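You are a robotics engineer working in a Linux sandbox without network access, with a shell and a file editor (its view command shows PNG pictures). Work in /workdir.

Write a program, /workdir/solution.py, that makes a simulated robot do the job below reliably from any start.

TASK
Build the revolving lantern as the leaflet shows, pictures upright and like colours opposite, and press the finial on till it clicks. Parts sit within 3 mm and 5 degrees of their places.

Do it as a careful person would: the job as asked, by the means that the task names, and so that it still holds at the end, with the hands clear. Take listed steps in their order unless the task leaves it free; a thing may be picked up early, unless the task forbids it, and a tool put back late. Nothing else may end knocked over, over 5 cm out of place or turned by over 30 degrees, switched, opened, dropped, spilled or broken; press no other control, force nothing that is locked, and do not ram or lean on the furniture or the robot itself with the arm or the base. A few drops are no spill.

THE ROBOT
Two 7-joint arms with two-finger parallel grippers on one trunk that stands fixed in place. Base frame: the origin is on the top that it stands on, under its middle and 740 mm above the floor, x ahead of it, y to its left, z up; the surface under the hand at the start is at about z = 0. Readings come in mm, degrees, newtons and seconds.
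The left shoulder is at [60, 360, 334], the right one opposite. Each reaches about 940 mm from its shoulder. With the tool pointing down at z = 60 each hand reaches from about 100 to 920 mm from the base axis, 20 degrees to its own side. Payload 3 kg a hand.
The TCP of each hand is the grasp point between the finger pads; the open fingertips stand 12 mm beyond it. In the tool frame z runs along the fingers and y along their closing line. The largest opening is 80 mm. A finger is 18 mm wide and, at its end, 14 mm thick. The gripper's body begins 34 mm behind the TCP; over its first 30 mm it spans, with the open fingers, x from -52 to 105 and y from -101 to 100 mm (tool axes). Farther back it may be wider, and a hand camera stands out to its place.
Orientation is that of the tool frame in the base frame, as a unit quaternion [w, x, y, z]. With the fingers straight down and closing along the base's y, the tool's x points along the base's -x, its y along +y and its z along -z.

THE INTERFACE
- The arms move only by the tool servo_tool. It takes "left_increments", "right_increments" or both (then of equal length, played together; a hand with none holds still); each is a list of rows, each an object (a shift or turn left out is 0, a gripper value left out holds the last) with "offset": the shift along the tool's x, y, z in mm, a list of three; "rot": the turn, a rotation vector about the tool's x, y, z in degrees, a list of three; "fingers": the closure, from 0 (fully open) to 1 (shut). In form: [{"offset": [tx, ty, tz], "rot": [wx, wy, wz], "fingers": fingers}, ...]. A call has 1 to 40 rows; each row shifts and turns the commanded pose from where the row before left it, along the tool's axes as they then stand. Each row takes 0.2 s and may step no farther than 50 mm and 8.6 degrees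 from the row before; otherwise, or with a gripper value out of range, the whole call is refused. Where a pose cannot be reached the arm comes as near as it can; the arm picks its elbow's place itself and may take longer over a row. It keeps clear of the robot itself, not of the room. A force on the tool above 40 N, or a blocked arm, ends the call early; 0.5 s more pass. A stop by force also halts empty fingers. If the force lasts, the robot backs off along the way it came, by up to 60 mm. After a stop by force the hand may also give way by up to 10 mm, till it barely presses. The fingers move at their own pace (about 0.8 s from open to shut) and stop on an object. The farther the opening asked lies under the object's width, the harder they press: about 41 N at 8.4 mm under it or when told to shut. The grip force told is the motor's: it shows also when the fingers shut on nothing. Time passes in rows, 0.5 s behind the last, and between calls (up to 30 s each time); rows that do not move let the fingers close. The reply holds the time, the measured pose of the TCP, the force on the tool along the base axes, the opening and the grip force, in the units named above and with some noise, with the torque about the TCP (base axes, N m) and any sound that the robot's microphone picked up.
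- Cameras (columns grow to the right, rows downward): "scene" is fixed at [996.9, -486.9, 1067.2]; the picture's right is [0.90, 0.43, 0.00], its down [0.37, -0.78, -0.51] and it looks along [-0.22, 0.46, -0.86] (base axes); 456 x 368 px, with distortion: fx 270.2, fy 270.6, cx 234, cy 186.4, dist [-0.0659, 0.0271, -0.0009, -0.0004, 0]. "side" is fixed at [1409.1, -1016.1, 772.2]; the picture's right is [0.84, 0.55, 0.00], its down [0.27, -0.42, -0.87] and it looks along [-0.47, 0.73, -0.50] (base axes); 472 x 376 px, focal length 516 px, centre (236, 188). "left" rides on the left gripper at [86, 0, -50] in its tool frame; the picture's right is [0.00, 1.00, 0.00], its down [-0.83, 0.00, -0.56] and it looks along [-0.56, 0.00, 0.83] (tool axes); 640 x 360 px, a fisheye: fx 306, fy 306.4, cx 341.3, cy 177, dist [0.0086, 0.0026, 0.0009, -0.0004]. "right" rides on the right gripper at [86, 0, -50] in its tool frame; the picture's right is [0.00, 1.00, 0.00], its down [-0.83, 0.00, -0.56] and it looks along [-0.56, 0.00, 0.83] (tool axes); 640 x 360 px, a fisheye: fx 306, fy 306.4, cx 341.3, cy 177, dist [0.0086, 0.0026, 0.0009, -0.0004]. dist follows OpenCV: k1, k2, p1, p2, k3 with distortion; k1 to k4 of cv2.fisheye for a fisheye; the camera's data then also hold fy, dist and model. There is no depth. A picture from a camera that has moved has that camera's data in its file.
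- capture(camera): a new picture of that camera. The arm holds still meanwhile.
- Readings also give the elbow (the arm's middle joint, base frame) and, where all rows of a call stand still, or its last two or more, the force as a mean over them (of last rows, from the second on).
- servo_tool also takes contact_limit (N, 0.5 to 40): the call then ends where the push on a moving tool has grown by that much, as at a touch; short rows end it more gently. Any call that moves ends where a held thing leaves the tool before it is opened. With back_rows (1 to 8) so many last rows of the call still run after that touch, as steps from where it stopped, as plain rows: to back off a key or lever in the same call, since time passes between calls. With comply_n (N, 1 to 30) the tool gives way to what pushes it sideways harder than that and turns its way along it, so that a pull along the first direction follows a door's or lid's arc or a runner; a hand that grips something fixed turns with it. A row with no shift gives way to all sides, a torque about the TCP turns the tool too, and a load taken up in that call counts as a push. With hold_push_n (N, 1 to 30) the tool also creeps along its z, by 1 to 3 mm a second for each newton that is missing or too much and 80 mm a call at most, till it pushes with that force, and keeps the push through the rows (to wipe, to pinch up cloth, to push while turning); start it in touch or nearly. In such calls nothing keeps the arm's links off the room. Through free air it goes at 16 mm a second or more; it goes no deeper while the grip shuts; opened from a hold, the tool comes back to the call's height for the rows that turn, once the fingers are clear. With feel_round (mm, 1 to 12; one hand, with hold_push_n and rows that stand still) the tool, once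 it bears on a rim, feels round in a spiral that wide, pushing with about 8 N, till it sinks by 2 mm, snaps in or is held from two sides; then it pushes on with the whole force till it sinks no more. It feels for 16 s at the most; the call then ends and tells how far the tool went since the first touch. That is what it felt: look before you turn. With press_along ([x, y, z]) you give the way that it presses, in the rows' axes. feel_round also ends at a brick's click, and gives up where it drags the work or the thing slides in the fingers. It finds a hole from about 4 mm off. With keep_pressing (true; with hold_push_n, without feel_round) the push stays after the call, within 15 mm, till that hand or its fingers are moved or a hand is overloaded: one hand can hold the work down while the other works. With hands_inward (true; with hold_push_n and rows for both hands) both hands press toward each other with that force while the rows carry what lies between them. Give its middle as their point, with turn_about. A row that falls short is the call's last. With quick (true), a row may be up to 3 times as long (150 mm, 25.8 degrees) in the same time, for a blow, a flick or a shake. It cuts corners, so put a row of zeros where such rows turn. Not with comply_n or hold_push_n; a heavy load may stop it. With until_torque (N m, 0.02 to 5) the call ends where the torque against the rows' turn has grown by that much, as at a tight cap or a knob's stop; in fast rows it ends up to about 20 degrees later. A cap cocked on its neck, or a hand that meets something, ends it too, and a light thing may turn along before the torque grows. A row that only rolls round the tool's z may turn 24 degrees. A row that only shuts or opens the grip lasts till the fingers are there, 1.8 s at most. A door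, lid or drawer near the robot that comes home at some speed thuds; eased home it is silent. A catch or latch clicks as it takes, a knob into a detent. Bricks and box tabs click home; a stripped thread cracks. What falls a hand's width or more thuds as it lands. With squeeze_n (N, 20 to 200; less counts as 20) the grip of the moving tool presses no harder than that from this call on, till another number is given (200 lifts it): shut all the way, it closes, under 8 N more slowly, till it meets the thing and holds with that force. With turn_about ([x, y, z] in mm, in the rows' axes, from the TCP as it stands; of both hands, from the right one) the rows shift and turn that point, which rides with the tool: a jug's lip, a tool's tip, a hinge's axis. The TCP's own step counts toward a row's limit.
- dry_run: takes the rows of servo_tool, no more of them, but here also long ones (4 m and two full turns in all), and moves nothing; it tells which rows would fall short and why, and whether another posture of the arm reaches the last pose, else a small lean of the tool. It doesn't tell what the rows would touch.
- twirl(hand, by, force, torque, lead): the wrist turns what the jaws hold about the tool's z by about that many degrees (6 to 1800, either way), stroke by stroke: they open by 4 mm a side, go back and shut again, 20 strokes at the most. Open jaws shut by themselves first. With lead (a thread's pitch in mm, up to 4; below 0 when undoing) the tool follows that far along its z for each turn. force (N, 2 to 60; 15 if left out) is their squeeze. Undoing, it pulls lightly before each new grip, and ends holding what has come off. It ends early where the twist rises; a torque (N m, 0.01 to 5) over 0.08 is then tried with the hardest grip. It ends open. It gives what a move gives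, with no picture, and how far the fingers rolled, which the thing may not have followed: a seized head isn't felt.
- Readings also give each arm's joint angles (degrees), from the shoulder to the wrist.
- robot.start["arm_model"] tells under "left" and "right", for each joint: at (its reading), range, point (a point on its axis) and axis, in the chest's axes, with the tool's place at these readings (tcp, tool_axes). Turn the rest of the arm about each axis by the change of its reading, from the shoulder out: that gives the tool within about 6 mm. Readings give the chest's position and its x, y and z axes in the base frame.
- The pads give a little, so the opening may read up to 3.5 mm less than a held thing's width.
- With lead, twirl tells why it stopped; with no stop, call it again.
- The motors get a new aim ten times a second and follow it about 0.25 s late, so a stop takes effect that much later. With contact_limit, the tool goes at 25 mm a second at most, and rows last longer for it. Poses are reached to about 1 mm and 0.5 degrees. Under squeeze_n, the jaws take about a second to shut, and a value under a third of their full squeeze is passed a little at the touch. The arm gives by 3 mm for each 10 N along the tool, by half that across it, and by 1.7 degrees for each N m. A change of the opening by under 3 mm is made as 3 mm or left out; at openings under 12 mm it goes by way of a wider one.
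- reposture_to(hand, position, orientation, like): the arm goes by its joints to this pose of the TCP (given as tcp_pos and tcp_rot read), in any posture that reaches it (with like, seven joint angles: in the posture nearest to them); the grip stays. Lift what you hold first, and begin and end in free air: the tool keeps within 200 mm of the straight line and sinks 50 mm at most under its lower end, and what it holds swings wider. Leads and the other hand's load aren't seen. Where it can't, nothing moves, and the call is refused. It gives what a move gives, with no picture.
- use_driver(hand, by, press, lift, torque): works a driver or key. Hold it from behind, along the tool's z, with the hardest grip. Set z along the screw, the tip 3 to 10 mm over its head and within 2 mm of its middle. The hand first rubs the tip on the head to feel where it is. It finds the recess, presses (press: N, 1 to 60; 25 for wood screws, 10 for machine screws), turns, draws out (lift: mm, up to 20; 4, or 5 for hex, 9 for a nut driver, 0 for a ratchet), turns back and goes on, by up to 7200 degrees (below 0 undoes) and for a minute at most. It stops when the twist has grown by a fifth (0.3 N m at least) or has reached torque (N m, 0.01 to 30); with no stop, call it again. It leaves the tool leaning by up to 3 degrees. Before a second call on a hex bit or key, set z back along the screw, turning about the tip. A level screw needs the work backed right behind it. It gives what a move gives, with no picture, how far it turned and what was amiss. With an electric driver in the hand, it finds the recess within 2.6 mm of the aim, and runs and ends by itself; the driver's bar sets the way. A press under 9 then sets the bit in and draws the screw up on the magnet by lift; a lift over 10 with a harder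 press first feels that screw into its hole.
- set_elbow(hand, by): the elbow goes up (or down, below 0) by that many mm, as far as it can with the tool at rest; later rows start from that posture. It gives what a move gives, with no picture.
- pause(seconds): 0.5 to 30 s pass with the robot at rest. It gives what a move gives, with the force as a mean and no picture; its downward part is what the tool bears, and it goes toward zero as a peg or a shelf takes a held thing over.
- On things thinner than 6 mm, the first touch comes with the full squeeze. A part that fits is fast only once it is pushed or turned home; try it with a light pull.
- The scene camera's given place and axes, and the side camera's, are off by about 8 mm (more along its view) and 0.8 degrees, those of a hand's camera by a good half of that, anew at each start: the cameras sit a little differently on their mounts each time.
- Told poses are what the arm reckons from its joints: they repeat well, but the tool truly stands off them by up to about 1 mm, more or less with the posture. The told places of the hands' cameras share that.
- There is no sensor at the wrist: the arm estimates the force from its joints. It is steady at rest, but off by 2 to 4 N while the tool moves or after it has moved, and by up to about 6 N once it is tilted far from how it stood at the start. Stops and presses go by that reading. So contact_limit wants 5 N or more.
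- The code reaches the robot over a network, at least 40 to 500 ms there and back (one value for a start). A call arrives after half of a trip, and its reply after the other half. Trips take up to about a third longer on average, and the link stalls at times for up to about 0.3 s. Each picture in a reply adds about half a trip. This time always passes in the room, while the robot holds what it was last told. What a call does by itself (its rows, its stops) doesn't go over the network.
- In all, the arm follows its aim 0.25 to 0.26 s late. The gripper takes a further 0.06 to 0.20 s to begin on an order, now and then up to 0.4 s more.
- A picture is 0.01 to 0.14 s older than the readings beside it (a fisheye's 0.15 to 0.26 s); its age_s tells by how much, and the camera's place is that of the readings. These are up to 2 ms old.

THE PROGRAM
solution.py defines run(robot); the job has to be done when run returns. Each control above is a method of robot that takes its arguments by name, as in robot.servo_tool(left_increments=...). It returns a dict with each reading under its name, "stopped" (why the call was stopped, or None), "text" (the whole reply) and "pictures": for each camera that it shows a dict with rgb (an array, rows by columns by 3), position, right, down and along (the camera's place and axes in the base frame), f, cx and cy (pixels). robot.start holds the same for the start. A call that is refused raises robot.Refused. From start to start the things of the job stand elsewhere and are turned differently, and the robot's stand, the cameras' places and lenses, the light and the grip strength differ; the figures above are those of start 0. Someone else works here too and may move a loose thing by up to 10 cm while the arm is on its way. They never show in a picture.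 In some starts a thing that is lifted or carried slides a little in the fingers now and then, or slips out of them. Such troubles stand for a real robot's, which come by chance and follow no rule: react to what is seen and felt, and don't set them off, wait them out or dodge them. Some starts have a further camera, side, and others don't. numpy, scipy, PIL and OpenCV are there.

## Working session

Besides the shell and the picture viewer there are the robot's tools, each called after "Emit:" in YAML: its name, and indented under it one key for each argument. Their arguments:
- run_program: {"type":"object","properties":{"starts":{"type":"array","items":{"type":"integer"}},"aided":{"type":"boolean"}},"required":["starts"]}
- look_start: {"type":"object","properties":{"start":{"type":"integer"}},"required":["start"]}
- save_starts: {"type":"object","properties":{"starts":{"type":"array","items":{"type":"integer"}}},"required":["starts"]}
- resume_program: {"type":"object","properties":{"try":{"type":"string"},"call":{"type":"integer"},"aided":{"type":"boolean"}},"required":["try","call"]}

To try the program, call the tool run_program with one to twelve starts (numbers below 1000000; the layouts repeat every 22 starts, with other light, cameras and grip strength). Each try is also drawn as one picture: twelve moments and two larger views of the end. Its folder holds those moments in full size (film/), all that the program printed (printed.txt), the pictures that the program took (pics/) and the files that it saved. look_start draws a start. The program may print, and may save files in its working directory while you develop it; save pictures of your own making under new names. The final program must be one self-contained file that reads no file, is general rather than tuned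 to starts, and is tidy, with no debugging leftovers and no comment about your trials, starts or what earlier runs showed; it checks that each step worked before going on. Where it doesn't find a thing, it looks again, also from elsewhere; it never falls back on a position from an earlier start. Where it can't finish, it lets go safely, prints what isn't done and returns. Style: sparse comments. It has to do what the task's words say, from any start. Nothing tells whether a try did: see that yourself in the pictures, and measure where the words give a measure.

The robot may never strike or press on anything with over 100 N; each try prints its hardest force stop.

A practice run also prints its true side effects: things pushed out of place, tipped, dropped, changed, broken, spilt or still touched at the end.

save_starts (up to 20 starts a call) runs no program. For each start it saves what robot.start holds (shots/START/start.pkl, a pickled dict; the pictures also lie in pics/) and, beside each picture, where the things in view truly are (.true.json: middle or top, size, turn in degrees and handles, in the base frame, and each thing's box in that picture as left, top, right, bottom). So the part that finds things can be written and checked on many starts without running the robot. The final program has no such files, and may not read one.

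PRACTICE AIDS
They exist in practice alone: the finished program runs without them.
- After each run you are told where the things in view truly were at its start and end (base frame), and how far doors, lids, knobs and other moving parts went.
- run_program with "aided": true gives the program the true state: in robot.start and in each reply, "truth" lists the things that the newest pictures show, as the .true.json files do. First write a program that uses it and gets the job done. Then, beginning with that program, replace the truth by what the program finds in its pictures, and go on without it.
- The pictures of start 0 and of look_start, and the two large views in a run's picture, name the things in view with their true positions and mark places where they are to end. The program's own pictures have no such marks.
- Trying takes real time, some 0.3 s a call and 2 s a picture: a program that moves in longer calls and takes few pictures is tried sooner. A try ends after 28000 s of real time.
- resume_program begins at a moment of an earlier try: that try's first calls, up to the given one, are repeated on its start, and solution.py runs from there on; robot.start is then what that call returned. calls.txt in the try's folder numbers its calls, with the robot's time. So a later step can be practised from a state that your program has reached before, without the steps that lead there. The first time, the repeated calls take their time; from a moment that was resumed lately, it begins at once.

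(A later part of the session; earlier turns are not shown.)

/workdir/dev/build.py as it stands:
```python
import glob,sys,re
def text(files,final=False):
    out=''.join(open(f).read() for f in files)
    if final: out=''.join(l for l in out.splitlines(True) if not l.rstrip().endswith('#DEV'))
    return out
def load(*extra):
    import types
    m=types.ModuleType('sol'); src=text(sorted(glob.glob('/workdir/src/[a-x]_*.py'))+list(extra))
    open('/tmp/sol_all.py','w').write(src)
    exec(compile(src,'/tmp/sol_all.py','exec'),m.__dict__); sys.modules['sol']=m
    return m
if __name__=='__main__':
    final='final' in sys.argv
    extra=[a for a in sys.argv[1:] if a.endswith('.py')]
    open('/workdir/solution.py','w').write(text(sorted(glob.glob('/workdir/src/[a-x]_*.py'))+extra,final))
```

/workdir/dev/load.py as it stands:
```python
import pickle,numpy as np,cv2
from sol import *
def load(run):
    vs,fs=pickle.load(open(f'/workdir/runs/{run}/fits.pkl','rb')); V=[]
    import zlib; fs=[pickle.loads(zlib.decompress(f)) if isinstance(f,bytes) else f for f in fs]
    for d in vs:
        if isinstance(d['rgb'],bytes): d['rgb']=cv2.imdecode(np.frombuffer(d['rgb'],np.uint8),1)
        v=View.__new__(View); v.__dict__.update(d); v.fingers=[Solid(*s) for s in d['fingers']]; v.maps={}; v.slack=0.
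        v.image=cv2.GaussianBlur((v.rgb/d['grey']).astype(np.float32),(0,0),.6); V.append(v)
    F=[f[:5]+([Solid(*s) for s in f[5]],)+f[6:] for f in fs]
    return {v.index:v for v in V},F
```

```bash
cd /workdir; sed -n '1548,1950p' runs/060_start116/log.txt | grep -v -e '^  \[' -e ROUTE -e '  view' | cut -c1-170 | head -90
```

```text
   CHECK 0.58 [-0.15 -0.1   0.08] 0.6630206365557785
== roof0 call 580 t 881.9
PLANS [('finial', 'l', 0, 0.18)]
   carry option left [-15. -20.] 0.7748743163159434 0.8770009765394708 0.6134942353677423 [854.49 262.22] 119.99999999999999
  fit 796 finial v[136] share 0.63 d[ 0.78  0.7  -0.   -0.   -0.    3.26] at [822.94 111.06  13.59] yaw -68.6 lean 109.0
  fit 797 finial v[137] share 0.26 d[ 5.27 -0.69  0.   -0.    0.   -8.72] at [855.72 252.76  13.59] yaw -68.7 lean 109.0
  fit 798 finial v[137] share 0.40 d[  0.39   1.27   0.    -0.     0.   -10.44] at [848.78 271.91  13.59] yaw 109.6 lean 109.0
PLANS [('finial', 'r', 0, 0.0)]
   carry option left [180. -20.] 0.9202601212660146 0.9541776443551968 0.002 [792.32 128.68] -105.00000000000001
  fit 799 finial v[138] share 0.46 d[ 0.12 -0.03  0.   -0.   -0.   -0.22] at [848.82 271.79  13.59] yaw 109.3 lean 109.0
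  fit 800 finial v[139] share 0.22 d[ 6.2   0.3   0.   -0.    0.   -2.23] at [786.98 110.17  13.59] yaw -107.2 lean 109.0
  fit 801 finial v[139] share 0.41 d[-0.81 -0.52  0.    0.   -0.   -0.75] at [792.54 129.97  13.59] yaw 74.3 lean 109.0
  fit 802 finial v[139] share 0.03 d[ 1.32  0.94  0.   -0.    0.    0.8 ] at [795.14 160.34  13.59] yaw 90.8 lean 109.0
  fit 803 finial v[139] share 0.18 d[-4.33  3.38  0.   -0.   -0.    9.95] at [792.5  131.5   13.59] yaw -80.0 lean 109.0
PLANS [('finial', 'r', 0, 0.0)]
   carry option left [150. -10.] 0.5418111737656731 0.40243868454250387 0.2645073097465626 [852.32 261.32] 105.00000000000001
  fit 804 finial v[140] share 0.37 d[ -0.65  -1.21   0.    -0.    -0.   -10.17] at [793.03 130.36  13.59] yaw 64.1 lean 109.0
  fit 805 finial v[141] share 0.37 d[ 5.84 -2.14 -0.    0.    0.   20.32] at [845.07 273.9   13.59] yaw 110.3 lean 109.0
  fit 806 finial v[141] share 0.43 d[ 4.47  2.66  0.   -0.   -0.    3.07] at [848.15 258.82  13.59] yaw -86.9 lean 109.0
PLANS [('finial', 'l', 0, 0.07)]
   carry option left [195.  30.] 0.9163989082666067 0.9048859180922042 0.627309984994242 [854.49 292.22] 119.99999999999999
  fit 807 finial v[142] share 0.36 d[ 0.88  0.49 -0.    0.    0.   11.45] at [849.38 259.95  13.59] yaw -75.5 lean 109.0
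  fit 808 finial v[143] share 0.59 d[ 2.59  0.03 -0.    0.   -0.    3.31] at [845.64 304.38  13.59] yaw 138.3 lean 109.0
  fit 809 finial v[143] share 0.15 d[ -0.52   1.81  -0.    -0.     0.   -11.2 ] at [860.23 285.46  13.59] yaw -56.2 lean 109.0
PLANS [('finial', 'r', 0, 0.0)]
TROUBLE the finial is out of reach
PLANS [('finial', 'r', 0, 0.0)]
   carry option left [-30.  20.] 0.6339772329502754 0.45963972700645767 0.22308181775704083 [852.32 261.32] 105.00000000000001
  fit 810 finial v[144] share 0.70 d[ 0.18 -0.03  0.    0.   -0.    0.67] at [845.69 304.16  13.59] yaw 139.0 lean 109.0
  fit 811 finial v[145] share 0.69 d[  4.1   0.2  -0.   -0.   -0.  -11.8] at [847.57 262.27  13.59] yaw -86.8 lean 109.0
  fit 812 finial v[145] share 0.19 d[-0.29  0.28  0.    0.   -0.    7.21] at [843.05 283.72  13.59] yaw 112.2 lean 109.0
PLANS [('finial', 'l', 0, 0.07)]
   carry option left [  0. -20.] 0.6859467800366612 0.9010317274832348 0.49033096702470086 [854.49 262.22] 119.99999999999999
  fit 813 finial v[146] share 0.75 d[-0.21 -0.09  0.    0.   -0.    0.3 ] at [847.72 262.07  13.59] yaw -86.5 lean 109.0
  fit 814 finial v[147] share 0.15 d[ 6.53 -0.82 -0.    0.    0.    9.5 ] at [861.66 255.35  13.59] yaw -50.5 lean 109.0
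  fit 815 finial v[147] share 0.37 d[-2.23  0.25  0.   -0.    0.   -3.62] at [849.6  273.25  13.59] yaw 116.4 lean 109.0
  fit 816 finial v[147] share 0.08 d[ 2.26  1.17  0.   -0.    0.   -6.03] at [836.99 299.05  13.59] yaw 114.0 lean 109.0
  fit 817 finial v[147] share 0.20 d[ -7.94  -1.09   0.    -0.    -0.   -14.85] at [849.75 270.29  13.59] yaw -74.8 lean 109.0
PLANS [('finial', 'r', 0, 0.0)]
   carry option left [180. -20.] 0.9871125239648716 0.9453589649995584 0.002 [792.32 128.68] -105.00000000000001
  fit 818 finial v[148] share 0.43 d[-1.29 -0.52  0.    0.   -0.    0.08] at [848.55 274.17  13.59] yaw 116.5 lean 109.0
  fit 819 finial v[149] share 0.21 d[ 7.32  1.09  0.   -0.    0.   -1.95] at [786.54 109.44  13.59] yaw -106.9 lean 109.0
  fit 820 finial v[149] share 0.38 d[-0.46 -1.09  0.    0.   -0.    1.12] at [791.62 127.85  13.59] yaw 76.1 lean 109.0
  fit 821 finial v[149] share 0.04 d[ 1.47  1.13  0.   -0.    0.   -3.13] at [795.94 158.17  13.59] yaw 86.9 lean 109.0
  fit 822 finial v[149] share 0.21 d[-5.67  3.07  0.   -0.   -0.    8.53] at [792.59 128.12  13.59] yaw -81.5 lean 109.0
PLANS [('finial', 'r', 0, 0.0)]
   carry option left [150. -10.] 0.5458594598726292 0.3976082214160524 0.2328080262760006 [852.32 261.32] 105.00000000000001
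  fit 823 finial v[150] share 0.36 d[ -0.55  -0.78   0.    -0.    -0.   -12.66] at [792.85 127.88  13.59] yaw 63.5 lean 109.0
  fit 824 finial v[151] share 0.41 d[ 7.22 -2.21 -0.    0.    0.    6.33] at [844.79 274.14  13.59] yaw 111.3 lean 109.0
  fit 825 finial v[151] share 0.38 d[  3.33   2.26   0.    -0.     0.   -12.3 ] at [847.78 259.26  13.59] yaw -87.3 lean 109.0
PLANS [('finial', 'r', 0, 0.0)]
TROUBLE the finial is out of reach
PLANS [('finial', 'r', 0, 0.0)]
   carry option left [ 0. 20.] 0.8817790231922935 0.8875655276712874 0.002 [845.51 367.78] -59.99999999999999
  fit 826 finial v[152] share 0.74 d[ 0.66 -0.26 -0.    0.    0.   -0.05] at [844.8  273.43  13.59] yaw 111.3 lean 109.0
  fit 827 finial v[153] share 0.70 d[ 3.36 -0.59 -0.    0.   -0.    0.21] at [846.16 366.34  13.59] yaw 120.2 lean 109.0
  fit 828 finial v[153] share 0.14 d[  0.64   0.38   0.    -0.    -0.   -19.47] at [854.5  346.39  13.59] yaw -79.5 lean 109.0
  fit 829 finial v[153] share 0.05 d[-0.11  3.81  0.   -0.   -0.    9.47] at [781.58 294.51  13.59] yaw -65.5 lean 109.0
  fit 830 finial v[153] share 0.09 d[ 0.31 -2.25  0.    0.    0.    3.7 ] at [774.47 319.13  13.59] yaw 108.7 lean 109.0
  fit 831 finial v[153] share 0.15 d[ 0.08 -3.82  0.    0.   -0.   -9.21] at [781.48 352.88  13.59] yaw 65.8 lean 109.0
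  fit 832 finial v[153] share 0.17 d[-0.74  4.23  0.   -0.    0.   -6.29] at [771.9  328.06  13.59] yaw -111.3 lean 109.0
PLANS [('finial', 'r', 0, 0.0)]
   carry option left [-30.  10.] 0.23808858307785397 0.39399532949305993 0.2214527296618011 [852.32 261.32] 105.00000000000001
  fit 833 finial v[154] share 0.65 d[-0.04  0.04 -0.   -0.   -0.   -1.2 ] at [846.34 366.49  13.59] yaw 119.0 lean 109.0
  fit 834 finial v[155] share 0.72 d[ 5.37  0.36 -0.   -0.   -0.   -4.75] at [846.34 258.15  13.59] yaw -109.7 lean 109.0
  fit 835 finial v[155] share 0.21 d[ 1.85 -0.52 -0.    0.   -0.    7.61] at [850.57 276.3   13.59] yaw 82.6 lean 109.0
PLANS [('finial', 'r', 0, 0.0)]
   carry option left [ 30. -20.] 0.6067145025916485 0.449443118030591 0.5277718279266027 [854.49 292.22] 119.99999999999999
  fit 836 finial v[156] share 0.79 d[-0.11  0.06  0.    0.   -0.    0.66] at [846.34 258.03  13.59] yaw -109.1 lean 109.0
  fit 837 finial v[157] share 0.28 d[6.96 0.04 0.   0.   0.   4.65] at [868.56 291.82  13.59] yaw -25.3 lean 109.0
  fit 838 finial v[157] share 0.38 d[-1.25  0.04  0.   -0.    0.   -3.12] at [850.98 301.79  13.59] yaw 146.9 lean 109.0
  fit 839 finial v[157] share 0.05 d[ 1.51 -0.2   0.   -0.   -0.   -4.41] at [829.57 321.84  13.59] yaw 130.6 lean 109.0
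  fit 840 finial v[157] share 0.21 d[ -4.64  -1.76   0.    -0.    -0.   -12.76] at [849.47 300.93  13.59] yaw -57.8 lean 109.0
PLANS [('finial', 'r', 0, 0.0)]
   carry option left [-30.  20.] 0.5952922802465387 0.5075601778653437 0.23352600142993016 [852.32 261.32] 105.00000000000001
  fit 841 finial v[158] share 0.43 d[-2.21  0.8   0.    0.   -0.    5.  ] at [849.16 302.99  13.59] yaw 151.9 lean 109.0
  fit 842 finial v[159] share 0.86 d[ 3.19 -0.26  0.   -0.   -0.   -7.23] at [847.68 275.08  13.59] yaw 97.8 lean 109.0
  fit 843 finial v[159] share 0.09 d[ 1.14 -0.19 -0.    0.   -0.   10.27] at [854.12 254.62  13.59] yaw -64.7 lean 109.0
PLANS [('finial', 'r', 0, 0.0)]
TROUBLE the finial is out of reach
PLANS [('finial', 'r', 0, 0.0)]
   carry option left [150.  10.] 0.3788036017027199 0.4751971114050669 0.5227745693108643 [854.49 292.22] 119.99999999999999
  fit 844 finial v[160] share 0.84 d[ 0.03 -0.07  0.   -0.   -0.   -0.48] at [847.69 275.05  13.59] yaw 97.3 lean 109.0
  fit 845 finial v[161] share 0.87 d[ 3.39  0.41  0.    0.   -0.    3.02] at [850.56 288.64  13.59] yaw -87.0 lean 109.0
  fit 846 finial v[161] share 0.17 d[ 2.63  0.06 -0.   -0.    0.   -8.48] at [851.88 308.48  13.59] yaw 81.5 lean 109.0
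PLANS [('finial', 'r', 0, 0.0)]
   carry option left [195.  20.] 0.812078965819869 0.6962492429634277 0.4732005053088055 [854.49 262.22] 119.99999999999999
  fit 847 finial v[162] share 0.83 d[-0.1   0.08 -0.   -0.    0.    0.3 ] at [850.53 288.54  13.59] yaw -86.7 lean 109.0
  fit 848 finial v[163] share 0.80 d[ 2.38 -0.54 -0.    0.   -0.    3.14] at [857.88 262.29  13.59] yaw -41.9 lean 109.0
  fit 849 finial v[163] share 0.11 d[ 1.33 -0.38 -0.    0.    0.    2.98] at [840.84 276.68  13.59] yaw 138.0 lean 109.0
```

```bash
cd /workdir/dev; cat fv.py | head -50; python fv.py 060_start117 x2 207 216 v56 v57 v58 v60
```

```text
import build,sys
build.load()
from load import *
from meas import sheet
def draw(v,kind,T,others,scale=3,pad=30,reach=3,full=False,raw=False):
    im=cv2.resize(v.rgb[:,:,::-1],None,fx=scale,fy=scale,interpolation=cv2.INTER_CUBIC)
    P,px,n,pa=visible_outline(v,placed(T,LOOKS[kind] if isinstance(kind,str) else [Solid(*s) for s in kind]),others)
    if len(P) and not raw:
        off,sure=trace(v,px,n,pa,reach)
        for p,o,s in zip(px,off,sure):
            c=(0,255,0) if s>.4 and abs(o)<1 else (0,255,255) if s>.4 else (255,0,255)
            cv2.circle(im,tuple(np.rint(((p+.5)*scale-.5)*4).astype(int)),4,c,-1,cv2.LINE_AA,2)
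    if not full:
        if not len(P): px=v.project(T[:3,3])[None]
        a=np.maximum(px.min(0)-pad,0)*scale; b=(px.max(0)+pad)*scale
        im=im[int(a[1]):int(b[1]),int(a[0]):int(b[0])]
    return np.ascontiguousarray(im[::-1,::-1])
if __name__=='__main__':
    V,F=load(sys.argv[1]); ims=[]; scale=3
    for a in sys.argv[2:]:
        if a[0]=='x': scale=float(a[1:]); continue
        if a[0]=='v': im=np.ascontiguousarray(cv2.resize(V[int(a[1:])].rgb[::-1,::-1,::-1],None,fx=scale,fy=scale,interpolation=cv2.INTER_CUBIC))
        else:
            f=F[int(a.rstrip('ro'))]; im=draw(V[f[0][0 if 'o' in a else -1]],f[1] if f[1] in SHAPES else f[8],f[3],f[5],scale,raw=a[-1]=='r')
        cv2.putText(im,a,(3,14),0,.5,(255,0,0),2); ims.append(im)
    sheet(ims,W=1600)
```

View /workdir/view/v.png

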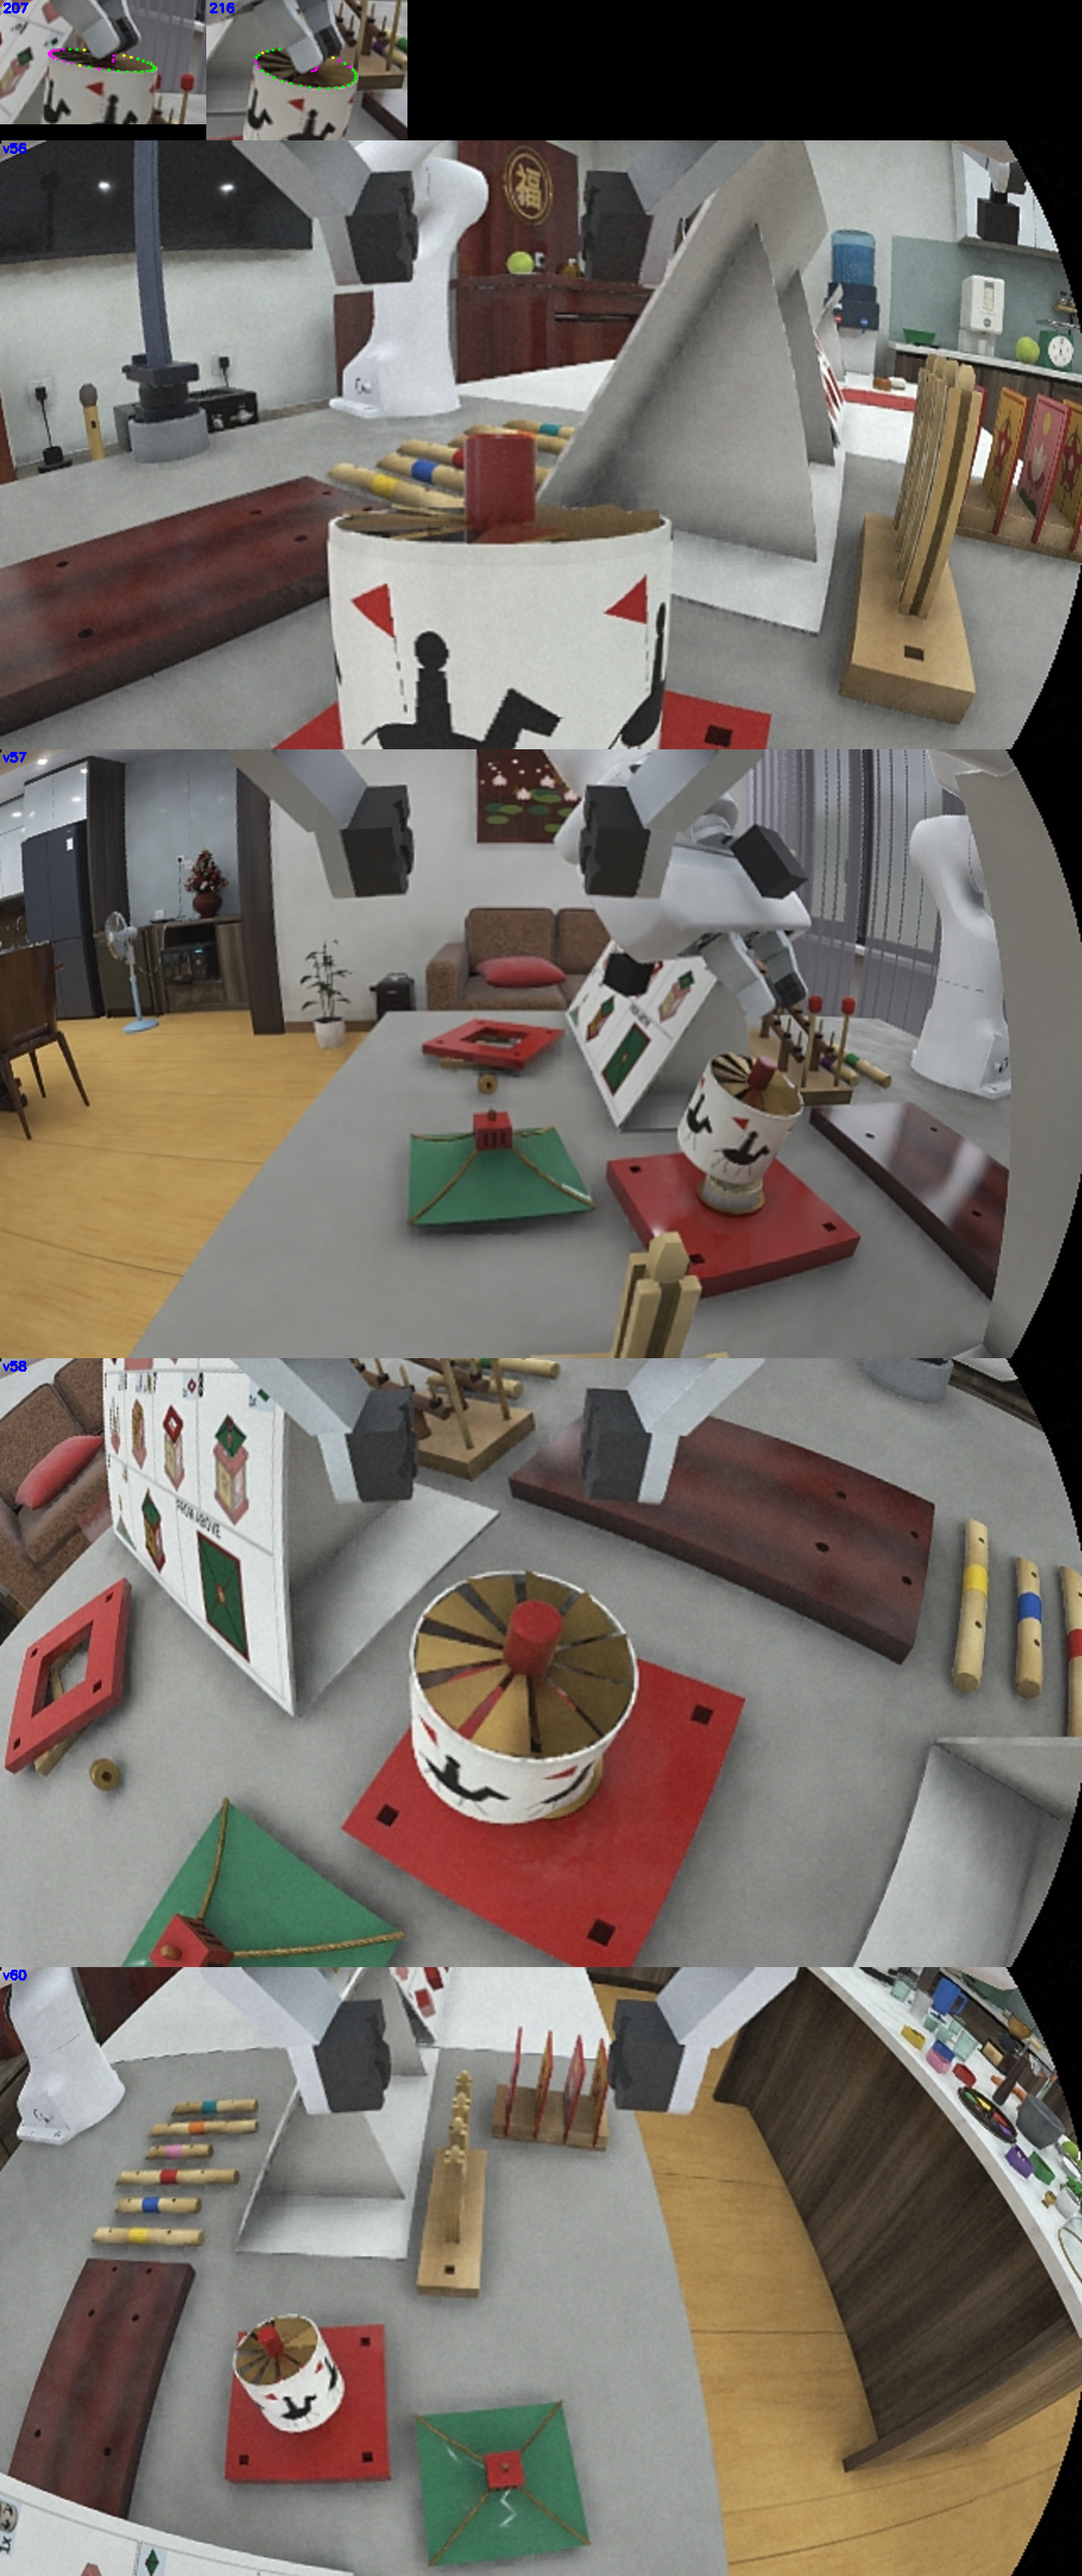

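```bash
cd /workdir; sed -n 510,606p runs/060_start117/log.txt | grep -v -E "\] (pause|repos)|^  view|share 0.0" | cut -c1-160; cd dev; python fv.py 060_start117 x4 189 189o 207 207o 216 216o 231 231o
```

```text
JOB drum right 0 0.59 tilt 40
  [253 385.7] servo r  p[583.9 -92.6 119.6] F[-0.3  0.4 -0.4] M[-0.18 -0.03 -0.13] g33.9  
ROUTE left 25 1
ROUTE right 25 2
  fit 183 drum v[49] share 0.51 d[ 2.95  0.51  0.   -0.    0.   -0.  ] at [ 914.76 -146.05    0.  ] yaw 0.0 lean 0.0
  [261 395.9] servo r  p[ 914.5 -145.8  100.7] F[ 1.8 -1.3 -1.3] M[0.02 0.11 0.19] g33.9  
  [262 397.7] servo r {'contact_limit': 8} p[ 915.4 -146.8   72.9] F[ 2.3 -2.   1.2] M[0.19 0.27 0.38] g33.9  
  [263 398.9] servo r  p[ 915.1 -146.6   72.9] F[ 3.1 -0.6  1.2] M[0.11 0.2  0.35] g13.2  
  [264 400.4] servo r  p[ 914.6 -147.    96.1] F[ 2.4 -2.1 -2. ] M[0.09 0.15 0.23] g13.2  
  [265 401.6] servo r  p[ 914.7 -147.   130.4] F[ 1.9 -1.6 -2.4] M[0.16 0.19 0.16] g13.2  
ROUTE right 25 3
NOTE witness 0.81 [159.75 276.69 116.29]
ROUTE left 25 2
  fit 184 lantern v[50, 51] share 0.92 d[-0.01  0.87  0.32  0.08 -0.02  0.1 ] at [584.3  -93.69   0.32] yaw 7.6 lean 0.1
  fit 185 lantern v[50, 51] share 0.91 d[-0.02  0.87  0.31  0.08 -0.02  0.09] at [584.29 -93.7    0.31] yaw 7.6 lean 0.1
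  fit 186 lantern v[51] share 0.87 d[-0.07 -0.82 -0.69  0.02 -0.02  0.  ] at [584.34 -94.51  -0.37] yaw 7.6 lean 0.1
  fit 187 drum v[50, 51] share 0.37 d[-0.61  0.05 -0.92  0.01 -0.26 -0.01] at [584.37 -94.39 135.1 ] yaw 97.9 lean 0.2
  fit 192 drum v[50, 51] share 0.34 d[-5.36  0.04 -7.41  0.01 -0.8  -0.  ] at [584.22 -94.17 135.13] yaw 97.9 lean 0.7
  fit 193 drum v[50, 51] share 0.37 d[-3.11  0.04 -4.23  0.   -0.71 -0.  ] at [584.13 -94.07 135.25] yaw 97.9 lean 0.6
  fit 194 drum v[50, 51] share 0.39 d[-0.88  0.04 -1.02  0.   -0.66 -0.  ] at [583.97 -93.88 135.35] yaw 97.9 lean 0.6
  fit 195 drum v[50, 51] share 0.39 d[ 1.41  0.02  2.14 -0.   -0.56  0.  ] at [583.9  -93.79 135.46] yaw 97.9 lean 0.5
  fit 196 drum v[50, 51] share 0.15 d[ 0.53 -0.01  1.17  0.   -0.15 -0.  ] at [584.21 -94.13 140.77] yaw 97.9 lean 0.1
  fit 198 light v[50, 51] share 0.75 d[ 0.14  0.04 -0.02 -0.    0.    0.  ] at [584.3  -93.65  18.31] yaw 113.1 lean 0.0
  [275 415.7] servo r  p[584.2 -93.8 186.4] F[ 0.9 -0.4  2.1] M[-0.04 -0.05  0.38] g13.2  
  fit 199 lantern v[52, 53] share 0.91 d[-0.15 -0.19 -0.04  0.02 -0.    0.05] at [584.18 -93.9    0.28] yaw 7.7 lean 0.0
  fit 200 lantern v[52, 53] share 0.89 d[-0.18 -0.26 -0.05  0.08 -0.01  0.04] at [584.16 -93.98   0.27] yaw 7.6 lean 0.1
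  fit 201 lantern v[53] share 0.87 d[-0.09 -0.84 -0.77  0.03 -0.02 -0.  ] at [584.2  -94.75  -0.49] yaw 7.7 lean 0.0
  fit 202 drum v[52, 53] share 0.38 d[ 0.03  0.02 -0.19  0.   -0.09 -0.  ] at [584.07 -94.13 114.72] yaw 97.9 lean 0.3
  fit 207 drum v[52, 53] share 0.56 d[-2.31  0.15 -7.95  0.01  0.08 -0.  ] at [586.1  -96.89 114.17] yaw 97.9 lean 0.1
  fit 208 drum v[52, 53] share 0.53 d[ 0.05  0.13 -5.01  0.    0.53 -0.  ] at [586.42 -97.29 114.4 ] yaw 97.9 lean 0.4
  fit 209 drum v[52, 53] share 0.55 d[ 2.56  0.11 -2.02  0.    0.67 -0.  ] at [586.51 -97.39 114.5 ] yaw 97.9 lean 0.5
  fit 210 drum v[52, 53] share 0.55 d[ 5.09  0.09  1.01  0.    0.72 -0.  ] at [586.52 -97.4  114.56] yaw 97.9 lean 0.6
  fit 211 drum v[52, 53] share 0.52 d[ 7.65  0.06  4.04  0.01  0.74 -0.  ] at [586.52 -97.36 114.59] yaw 97.9 lean 0.6
  [279 419.7] servo r  p[581.7 -90.4 180.5] F[2.5 0.2 1.1] M[-0.12  0.16  0.43] g13.2  
  [280 424.3] servo r {'contact_limit': 7} p[582.9 -90.6 123.6] F[ 1.8 -0.4  4.4] M[-0.09  0.12  0.33] g13.2  
  fit 213 lantern v[54, 55] share 0.89 d[ 0.17 -0.2   0.49  0.04 -0.05 -0.06] at [584.37 -94.07   0.77] yaw 7.6 lean 0.1
  fit 214 lantern v[54, 55] share 0.94 d[ 0.33 -0.46  0.84  0.06 -0.14 -0.12] at [584.56 -94.31   1.12] yaw 7.5 lean 0.2
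  fit 215 lantern v[55] share 0.88 d[-0.03 -0.51 -1.05  0.02 -0.    0.  ] at [584.41 -94.58  -0.28] yaw 7.6 lean 0.1
  fit 216 drum v[54, 55] share 0.68 d[-0.56  0.01 -0.05  0.01 -0.04 -0.01] at [584.62 -93.26  51.77] yaw 98.0 lean 0.0
  fit 221 drum v[54, 55] share 0.64 d[-5.77 -0.01 -6.06  0.01 -0.09 -0.01] at [584.52 -93.07  51.72] yaw 98.0 lean 0.1
  fit 222 drum v[54, 55] share 0.66 d[-3.31 -0.01 -3.05  0.01  0.   -0.01] at [584.56 -93.15  51.85] yaw 98.0 lean 0.0
  fit 223 drum v[54, 55] share 0.65 d[-0.85 -0.06 -0.04  0.01  0.05 -0.  ] at [584.6  -93.14  51.95] yaw 98.0 lean 0.1
  fit 224 drum v[54, 55] share 0.66 d[ 1.65 -0.08  2.97  0.    0.01 -0.  ] at [584.57 -93.07  52.05] yaw 98.0 lean 0.0
  fit 225 drum v[54, 55] share 0.64 d[ 4.12 -0.1   5.98 -0.   -0.01  0.  ] at [584.54 -93.02  52.15] yaw 98.0 lean 0.0
   SHORT drum 0.01483412697359654 [0.26 0.76]
  [284 428.1] servo r  p[581.9 -91.4 122.2] F[2.5 0.2 1.2] M[-0.01  0.28  0.39] g34.2  
  [285 429.5] servo r  p[582.5 -91.3 166.9] F[ 1.5 -0.5  0.4] M[0.   0.12 0.19] g34.2  
  fit 227 lantern v[56, 57] share 0.89 d[ 0.22  0.12 -0.09  0.01 -0.01  0.01] at [584.57 -93.93   0.68] yaw 7.6 lean 0.0
  fit 228 lantern v[56, 57] share 0.88 d[ 0.22  0.23 -0.21  0.03  0.    0.01] at [584.56 -93.81   0.56] yaw 7.6 lean 0.0
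  fit 229 lantern v[57] share 0.88 d[-0.28 -0.54 -0.91  0.02 -0.01  0.  ] at [584.37 -94.5   -0.23] yaw 7.6 lean 0.0
  fit 230 drum v[56, 57] share 0.15 d[ 0.03 -0.04  0.11 -0.01 -0.03 -0.  ] at [584.61 -93.86  51.78] yaw 98.0 lean 0.0
  fit 231 drum v[56, 57] share 0.32 d[-4.55 -3.94 -0.74 -5.62  8.38  0.  ] at [588.99 -97.71  51.92] yaw 97.6 lean 10.1
  fit 232 drum v[56, 57] share 0.20 d[ 1.21  1.   -1.26 -1.    2.98  0.  ] at [583.29 -92.59  55.41] yaw 98.0 lean 3.1
  fit 233 drum v[56, 57] share 0.18 d[ 3.53  1.97 -0.69  0.09  0.53  0.  ] at [582.14 -90.59  59.98] yaw 98.0 lean 0.5
  fit 234 drum v[56, 57] share 0.19 d[ 4.93  1.28 -2.75 -0.49 -0.8   0.  ] at [582.53 -89.38  61.92] yaw 98.0 lean 0.9
   CHECK 0.32 [-4.4  -3.84  0.24] 10.093808409790235
TROUBLE the drum does not sit right
```

View /workdir/view/v.png

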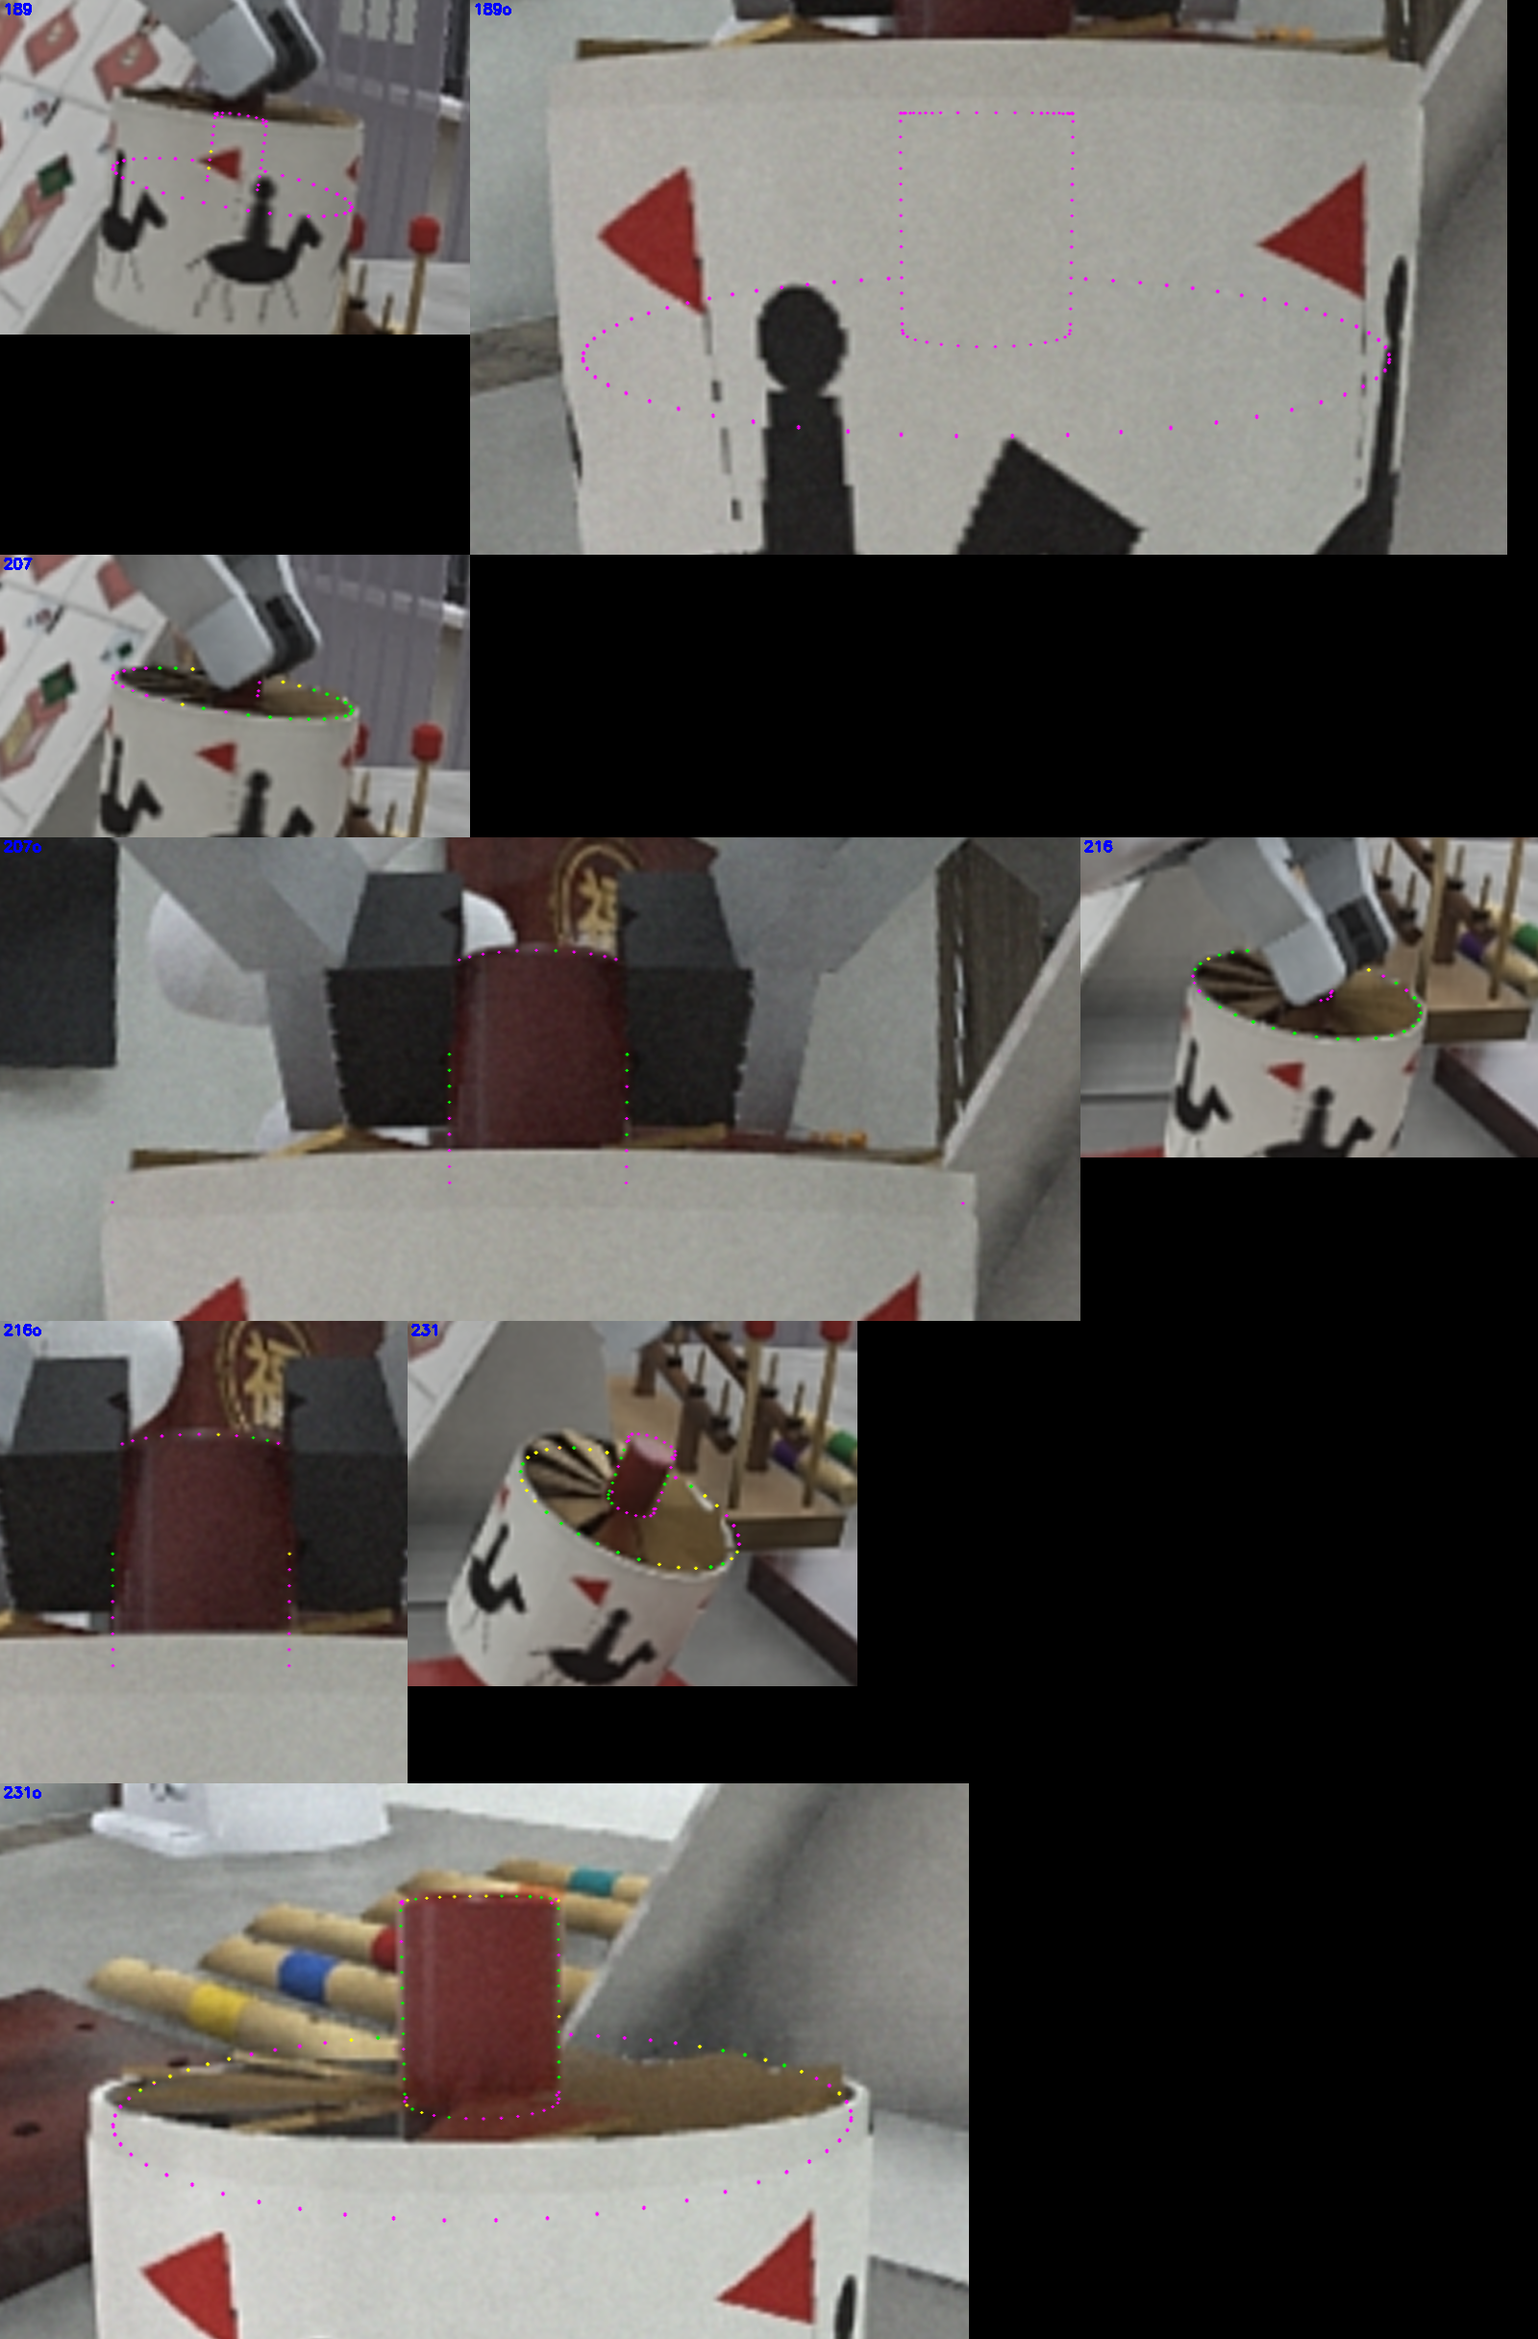

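```bash
cd /workdir/dev; python fv.py 060_start116 x4 796 797 798 799 800 801 804 805 806 807 808 810 811 813 815 818 824 825 826 827 834 838 841 842 845 848; sed -n 1551,1580p ../runs/060_start116/log.txt | cut -c1-150
```

```text
   carry option left [-15. -20.] 0.7748743163159434 0.8770009765394708 0.6134942353677423 [854.49 262.22] 119.99999999999999
  [583 891.5] servo l  p[762.1 263.1 236.2] F[-1.2 -0.6  2.2] M[0.11 0.24 0.51] g42.0  
ROUTE right 25 1
  [584 894.5] repos r  p[ 521.  -469.4  439.9] F[ 0.2 -0.7  0.5] M[0.07 0.24 0.25] g46.3  
ROUTE left 25 1
  [585 896.5] repos l  p[819.6 123.1  75.6] F[-2.2 -1.5  1.3] M[ 0.38 -0.05  0.23] g42.0  
  [586 897.6] pause l  p[819.8 123.4  76.1] F[-2.1 -1.5  1.3] M[ 0.39 -0.04  0.23] g42.0  
  view 136 left
  fit 796 finial v[136] share 0.63 d[ 0.78  0.7  -0.   -0.   -0.    3.26] at [822.94 111.06  13.59] yaw -68.6 lean 109.0
  [588 899.0] servo l  p[818.5 123.5  44. ] F[-1.7 -0.3  1.4] M[ 0.37 -0.14  0.12] g42.0  
  [589 901.0] servo l {'contact_limit': 8} p[819.1 123.2  16. ] F[-1.1 -0.7  1. ] M[0.27 0.08 0.  ] g42.0  
  [590 902.2] servo l  p[819.  123.1  15.8] F[-1.2 -0.1  1. ] M[0.24 0.1  0.03] g19.5  
  [591 903.8] servo l  p[819.  123.2  40.9] F[-2.2 -0.3 -0.5] M[ 0.2  -0.14  0.05] g19.5  
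  [592 905.0] servo l  p[818.4 123.2  75.3] F[-2.6 -2.  -0.4] M[ 0.24 -0.14  0.1 ] g19.5  
ROUTE left 25 1
  [593 906.3] repos l  p[848.5 274.8  76.4] F[-1.4 -2.6  1.9] M[0.51 0.04 0.21] g19.5  
  [594 907.9] servo l  p[848.  273.1  26.9] F[-0.1 -0.5  1.7] M[0.34 0.22 0.1 ] g19.5  
  [595 910.0] servo l {'contact_limit': 5} p[848.6 273.5  15.6] F[-3.4 -1.5  2.8] M[ 0.45 -0.21  0.26] g19.5 stopped in row 7 (left hand): the force o
  [596 911.2] servo l  p[848.5 273.6  15.5] F[-2.5 -1.6  1.9] M[ 0.45 -0.2   0.27] g42.4  
  [597 912.6] servo l  p[848.2 273.   60.7] F[-1.5 -0.9  1.9] M[ 0.35 -0.04  0.16] g42.4  
  [598 913.7] pause l  p[848.4 272.9  60.7] F[-1.3 -0.6  1.8] M[ 0.31 -0.01  0.16] g42.4  
  view 137 left
  fit 797 finial v[137] share 0.26 d[ 5.27 -0.69  0.   -0.    0.   -8.72] at [855.72 252.76  13.59] yaw -68.7 lean 109.0
  fit 798 finial v[137] share 0.40 d[  0.39   1.27   0.    -0.     0.   -10.44] at [848.78 271.91  13.59] yaw 109.6 lean 109.0
PLANS [('finial', 'r', 0, 0.0)]
   carry option left [180. -20.] 0.9202601212660146 0.9541776443551968 0.002 [792.32 128.68] -105.00000000000001
  [600 921.5] servo l  p[848.4 272.9  60.7] F[-1.2 -0.5  1.8] M[ 0.3  -0.01  0.16] g42.4  
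ROUTE left 25 1
  [601 922.4] repos l  p[850.8 266.   75.8] F[-2.5 -0.6  1.6] M[ 0.3  -0.13  0.1 ] g42.4  
  [602 923.5] pause l  p[850.8 265.9  75.7] F[-2.9 -1.3  2.1] M[ 0.39 -0.17  0.09] g42.4  
```

View /workdir/view/v.png

```text
read_image /workdir/view/v.png failed: ret.returncode=1, ret.stderr=b'convert: the picture is 1432x4737 pixels; each side may be at most 4096\n'
```

```bash
cd /workdir/dev; sed -i 's/scale=3,pad=30/scale=3,pad=12/' fv.py; python fv.py 060_start116 x2.5 796 797 798 799 800 801 804 805 806 807 808 810 811 813 815 818 824 825 826 827 834 838 841 842 845 848; python -c "
from PIL import Image; print(Image.open('/workdir/view/v.png').size)"
```

```text
(1564, 980)
```

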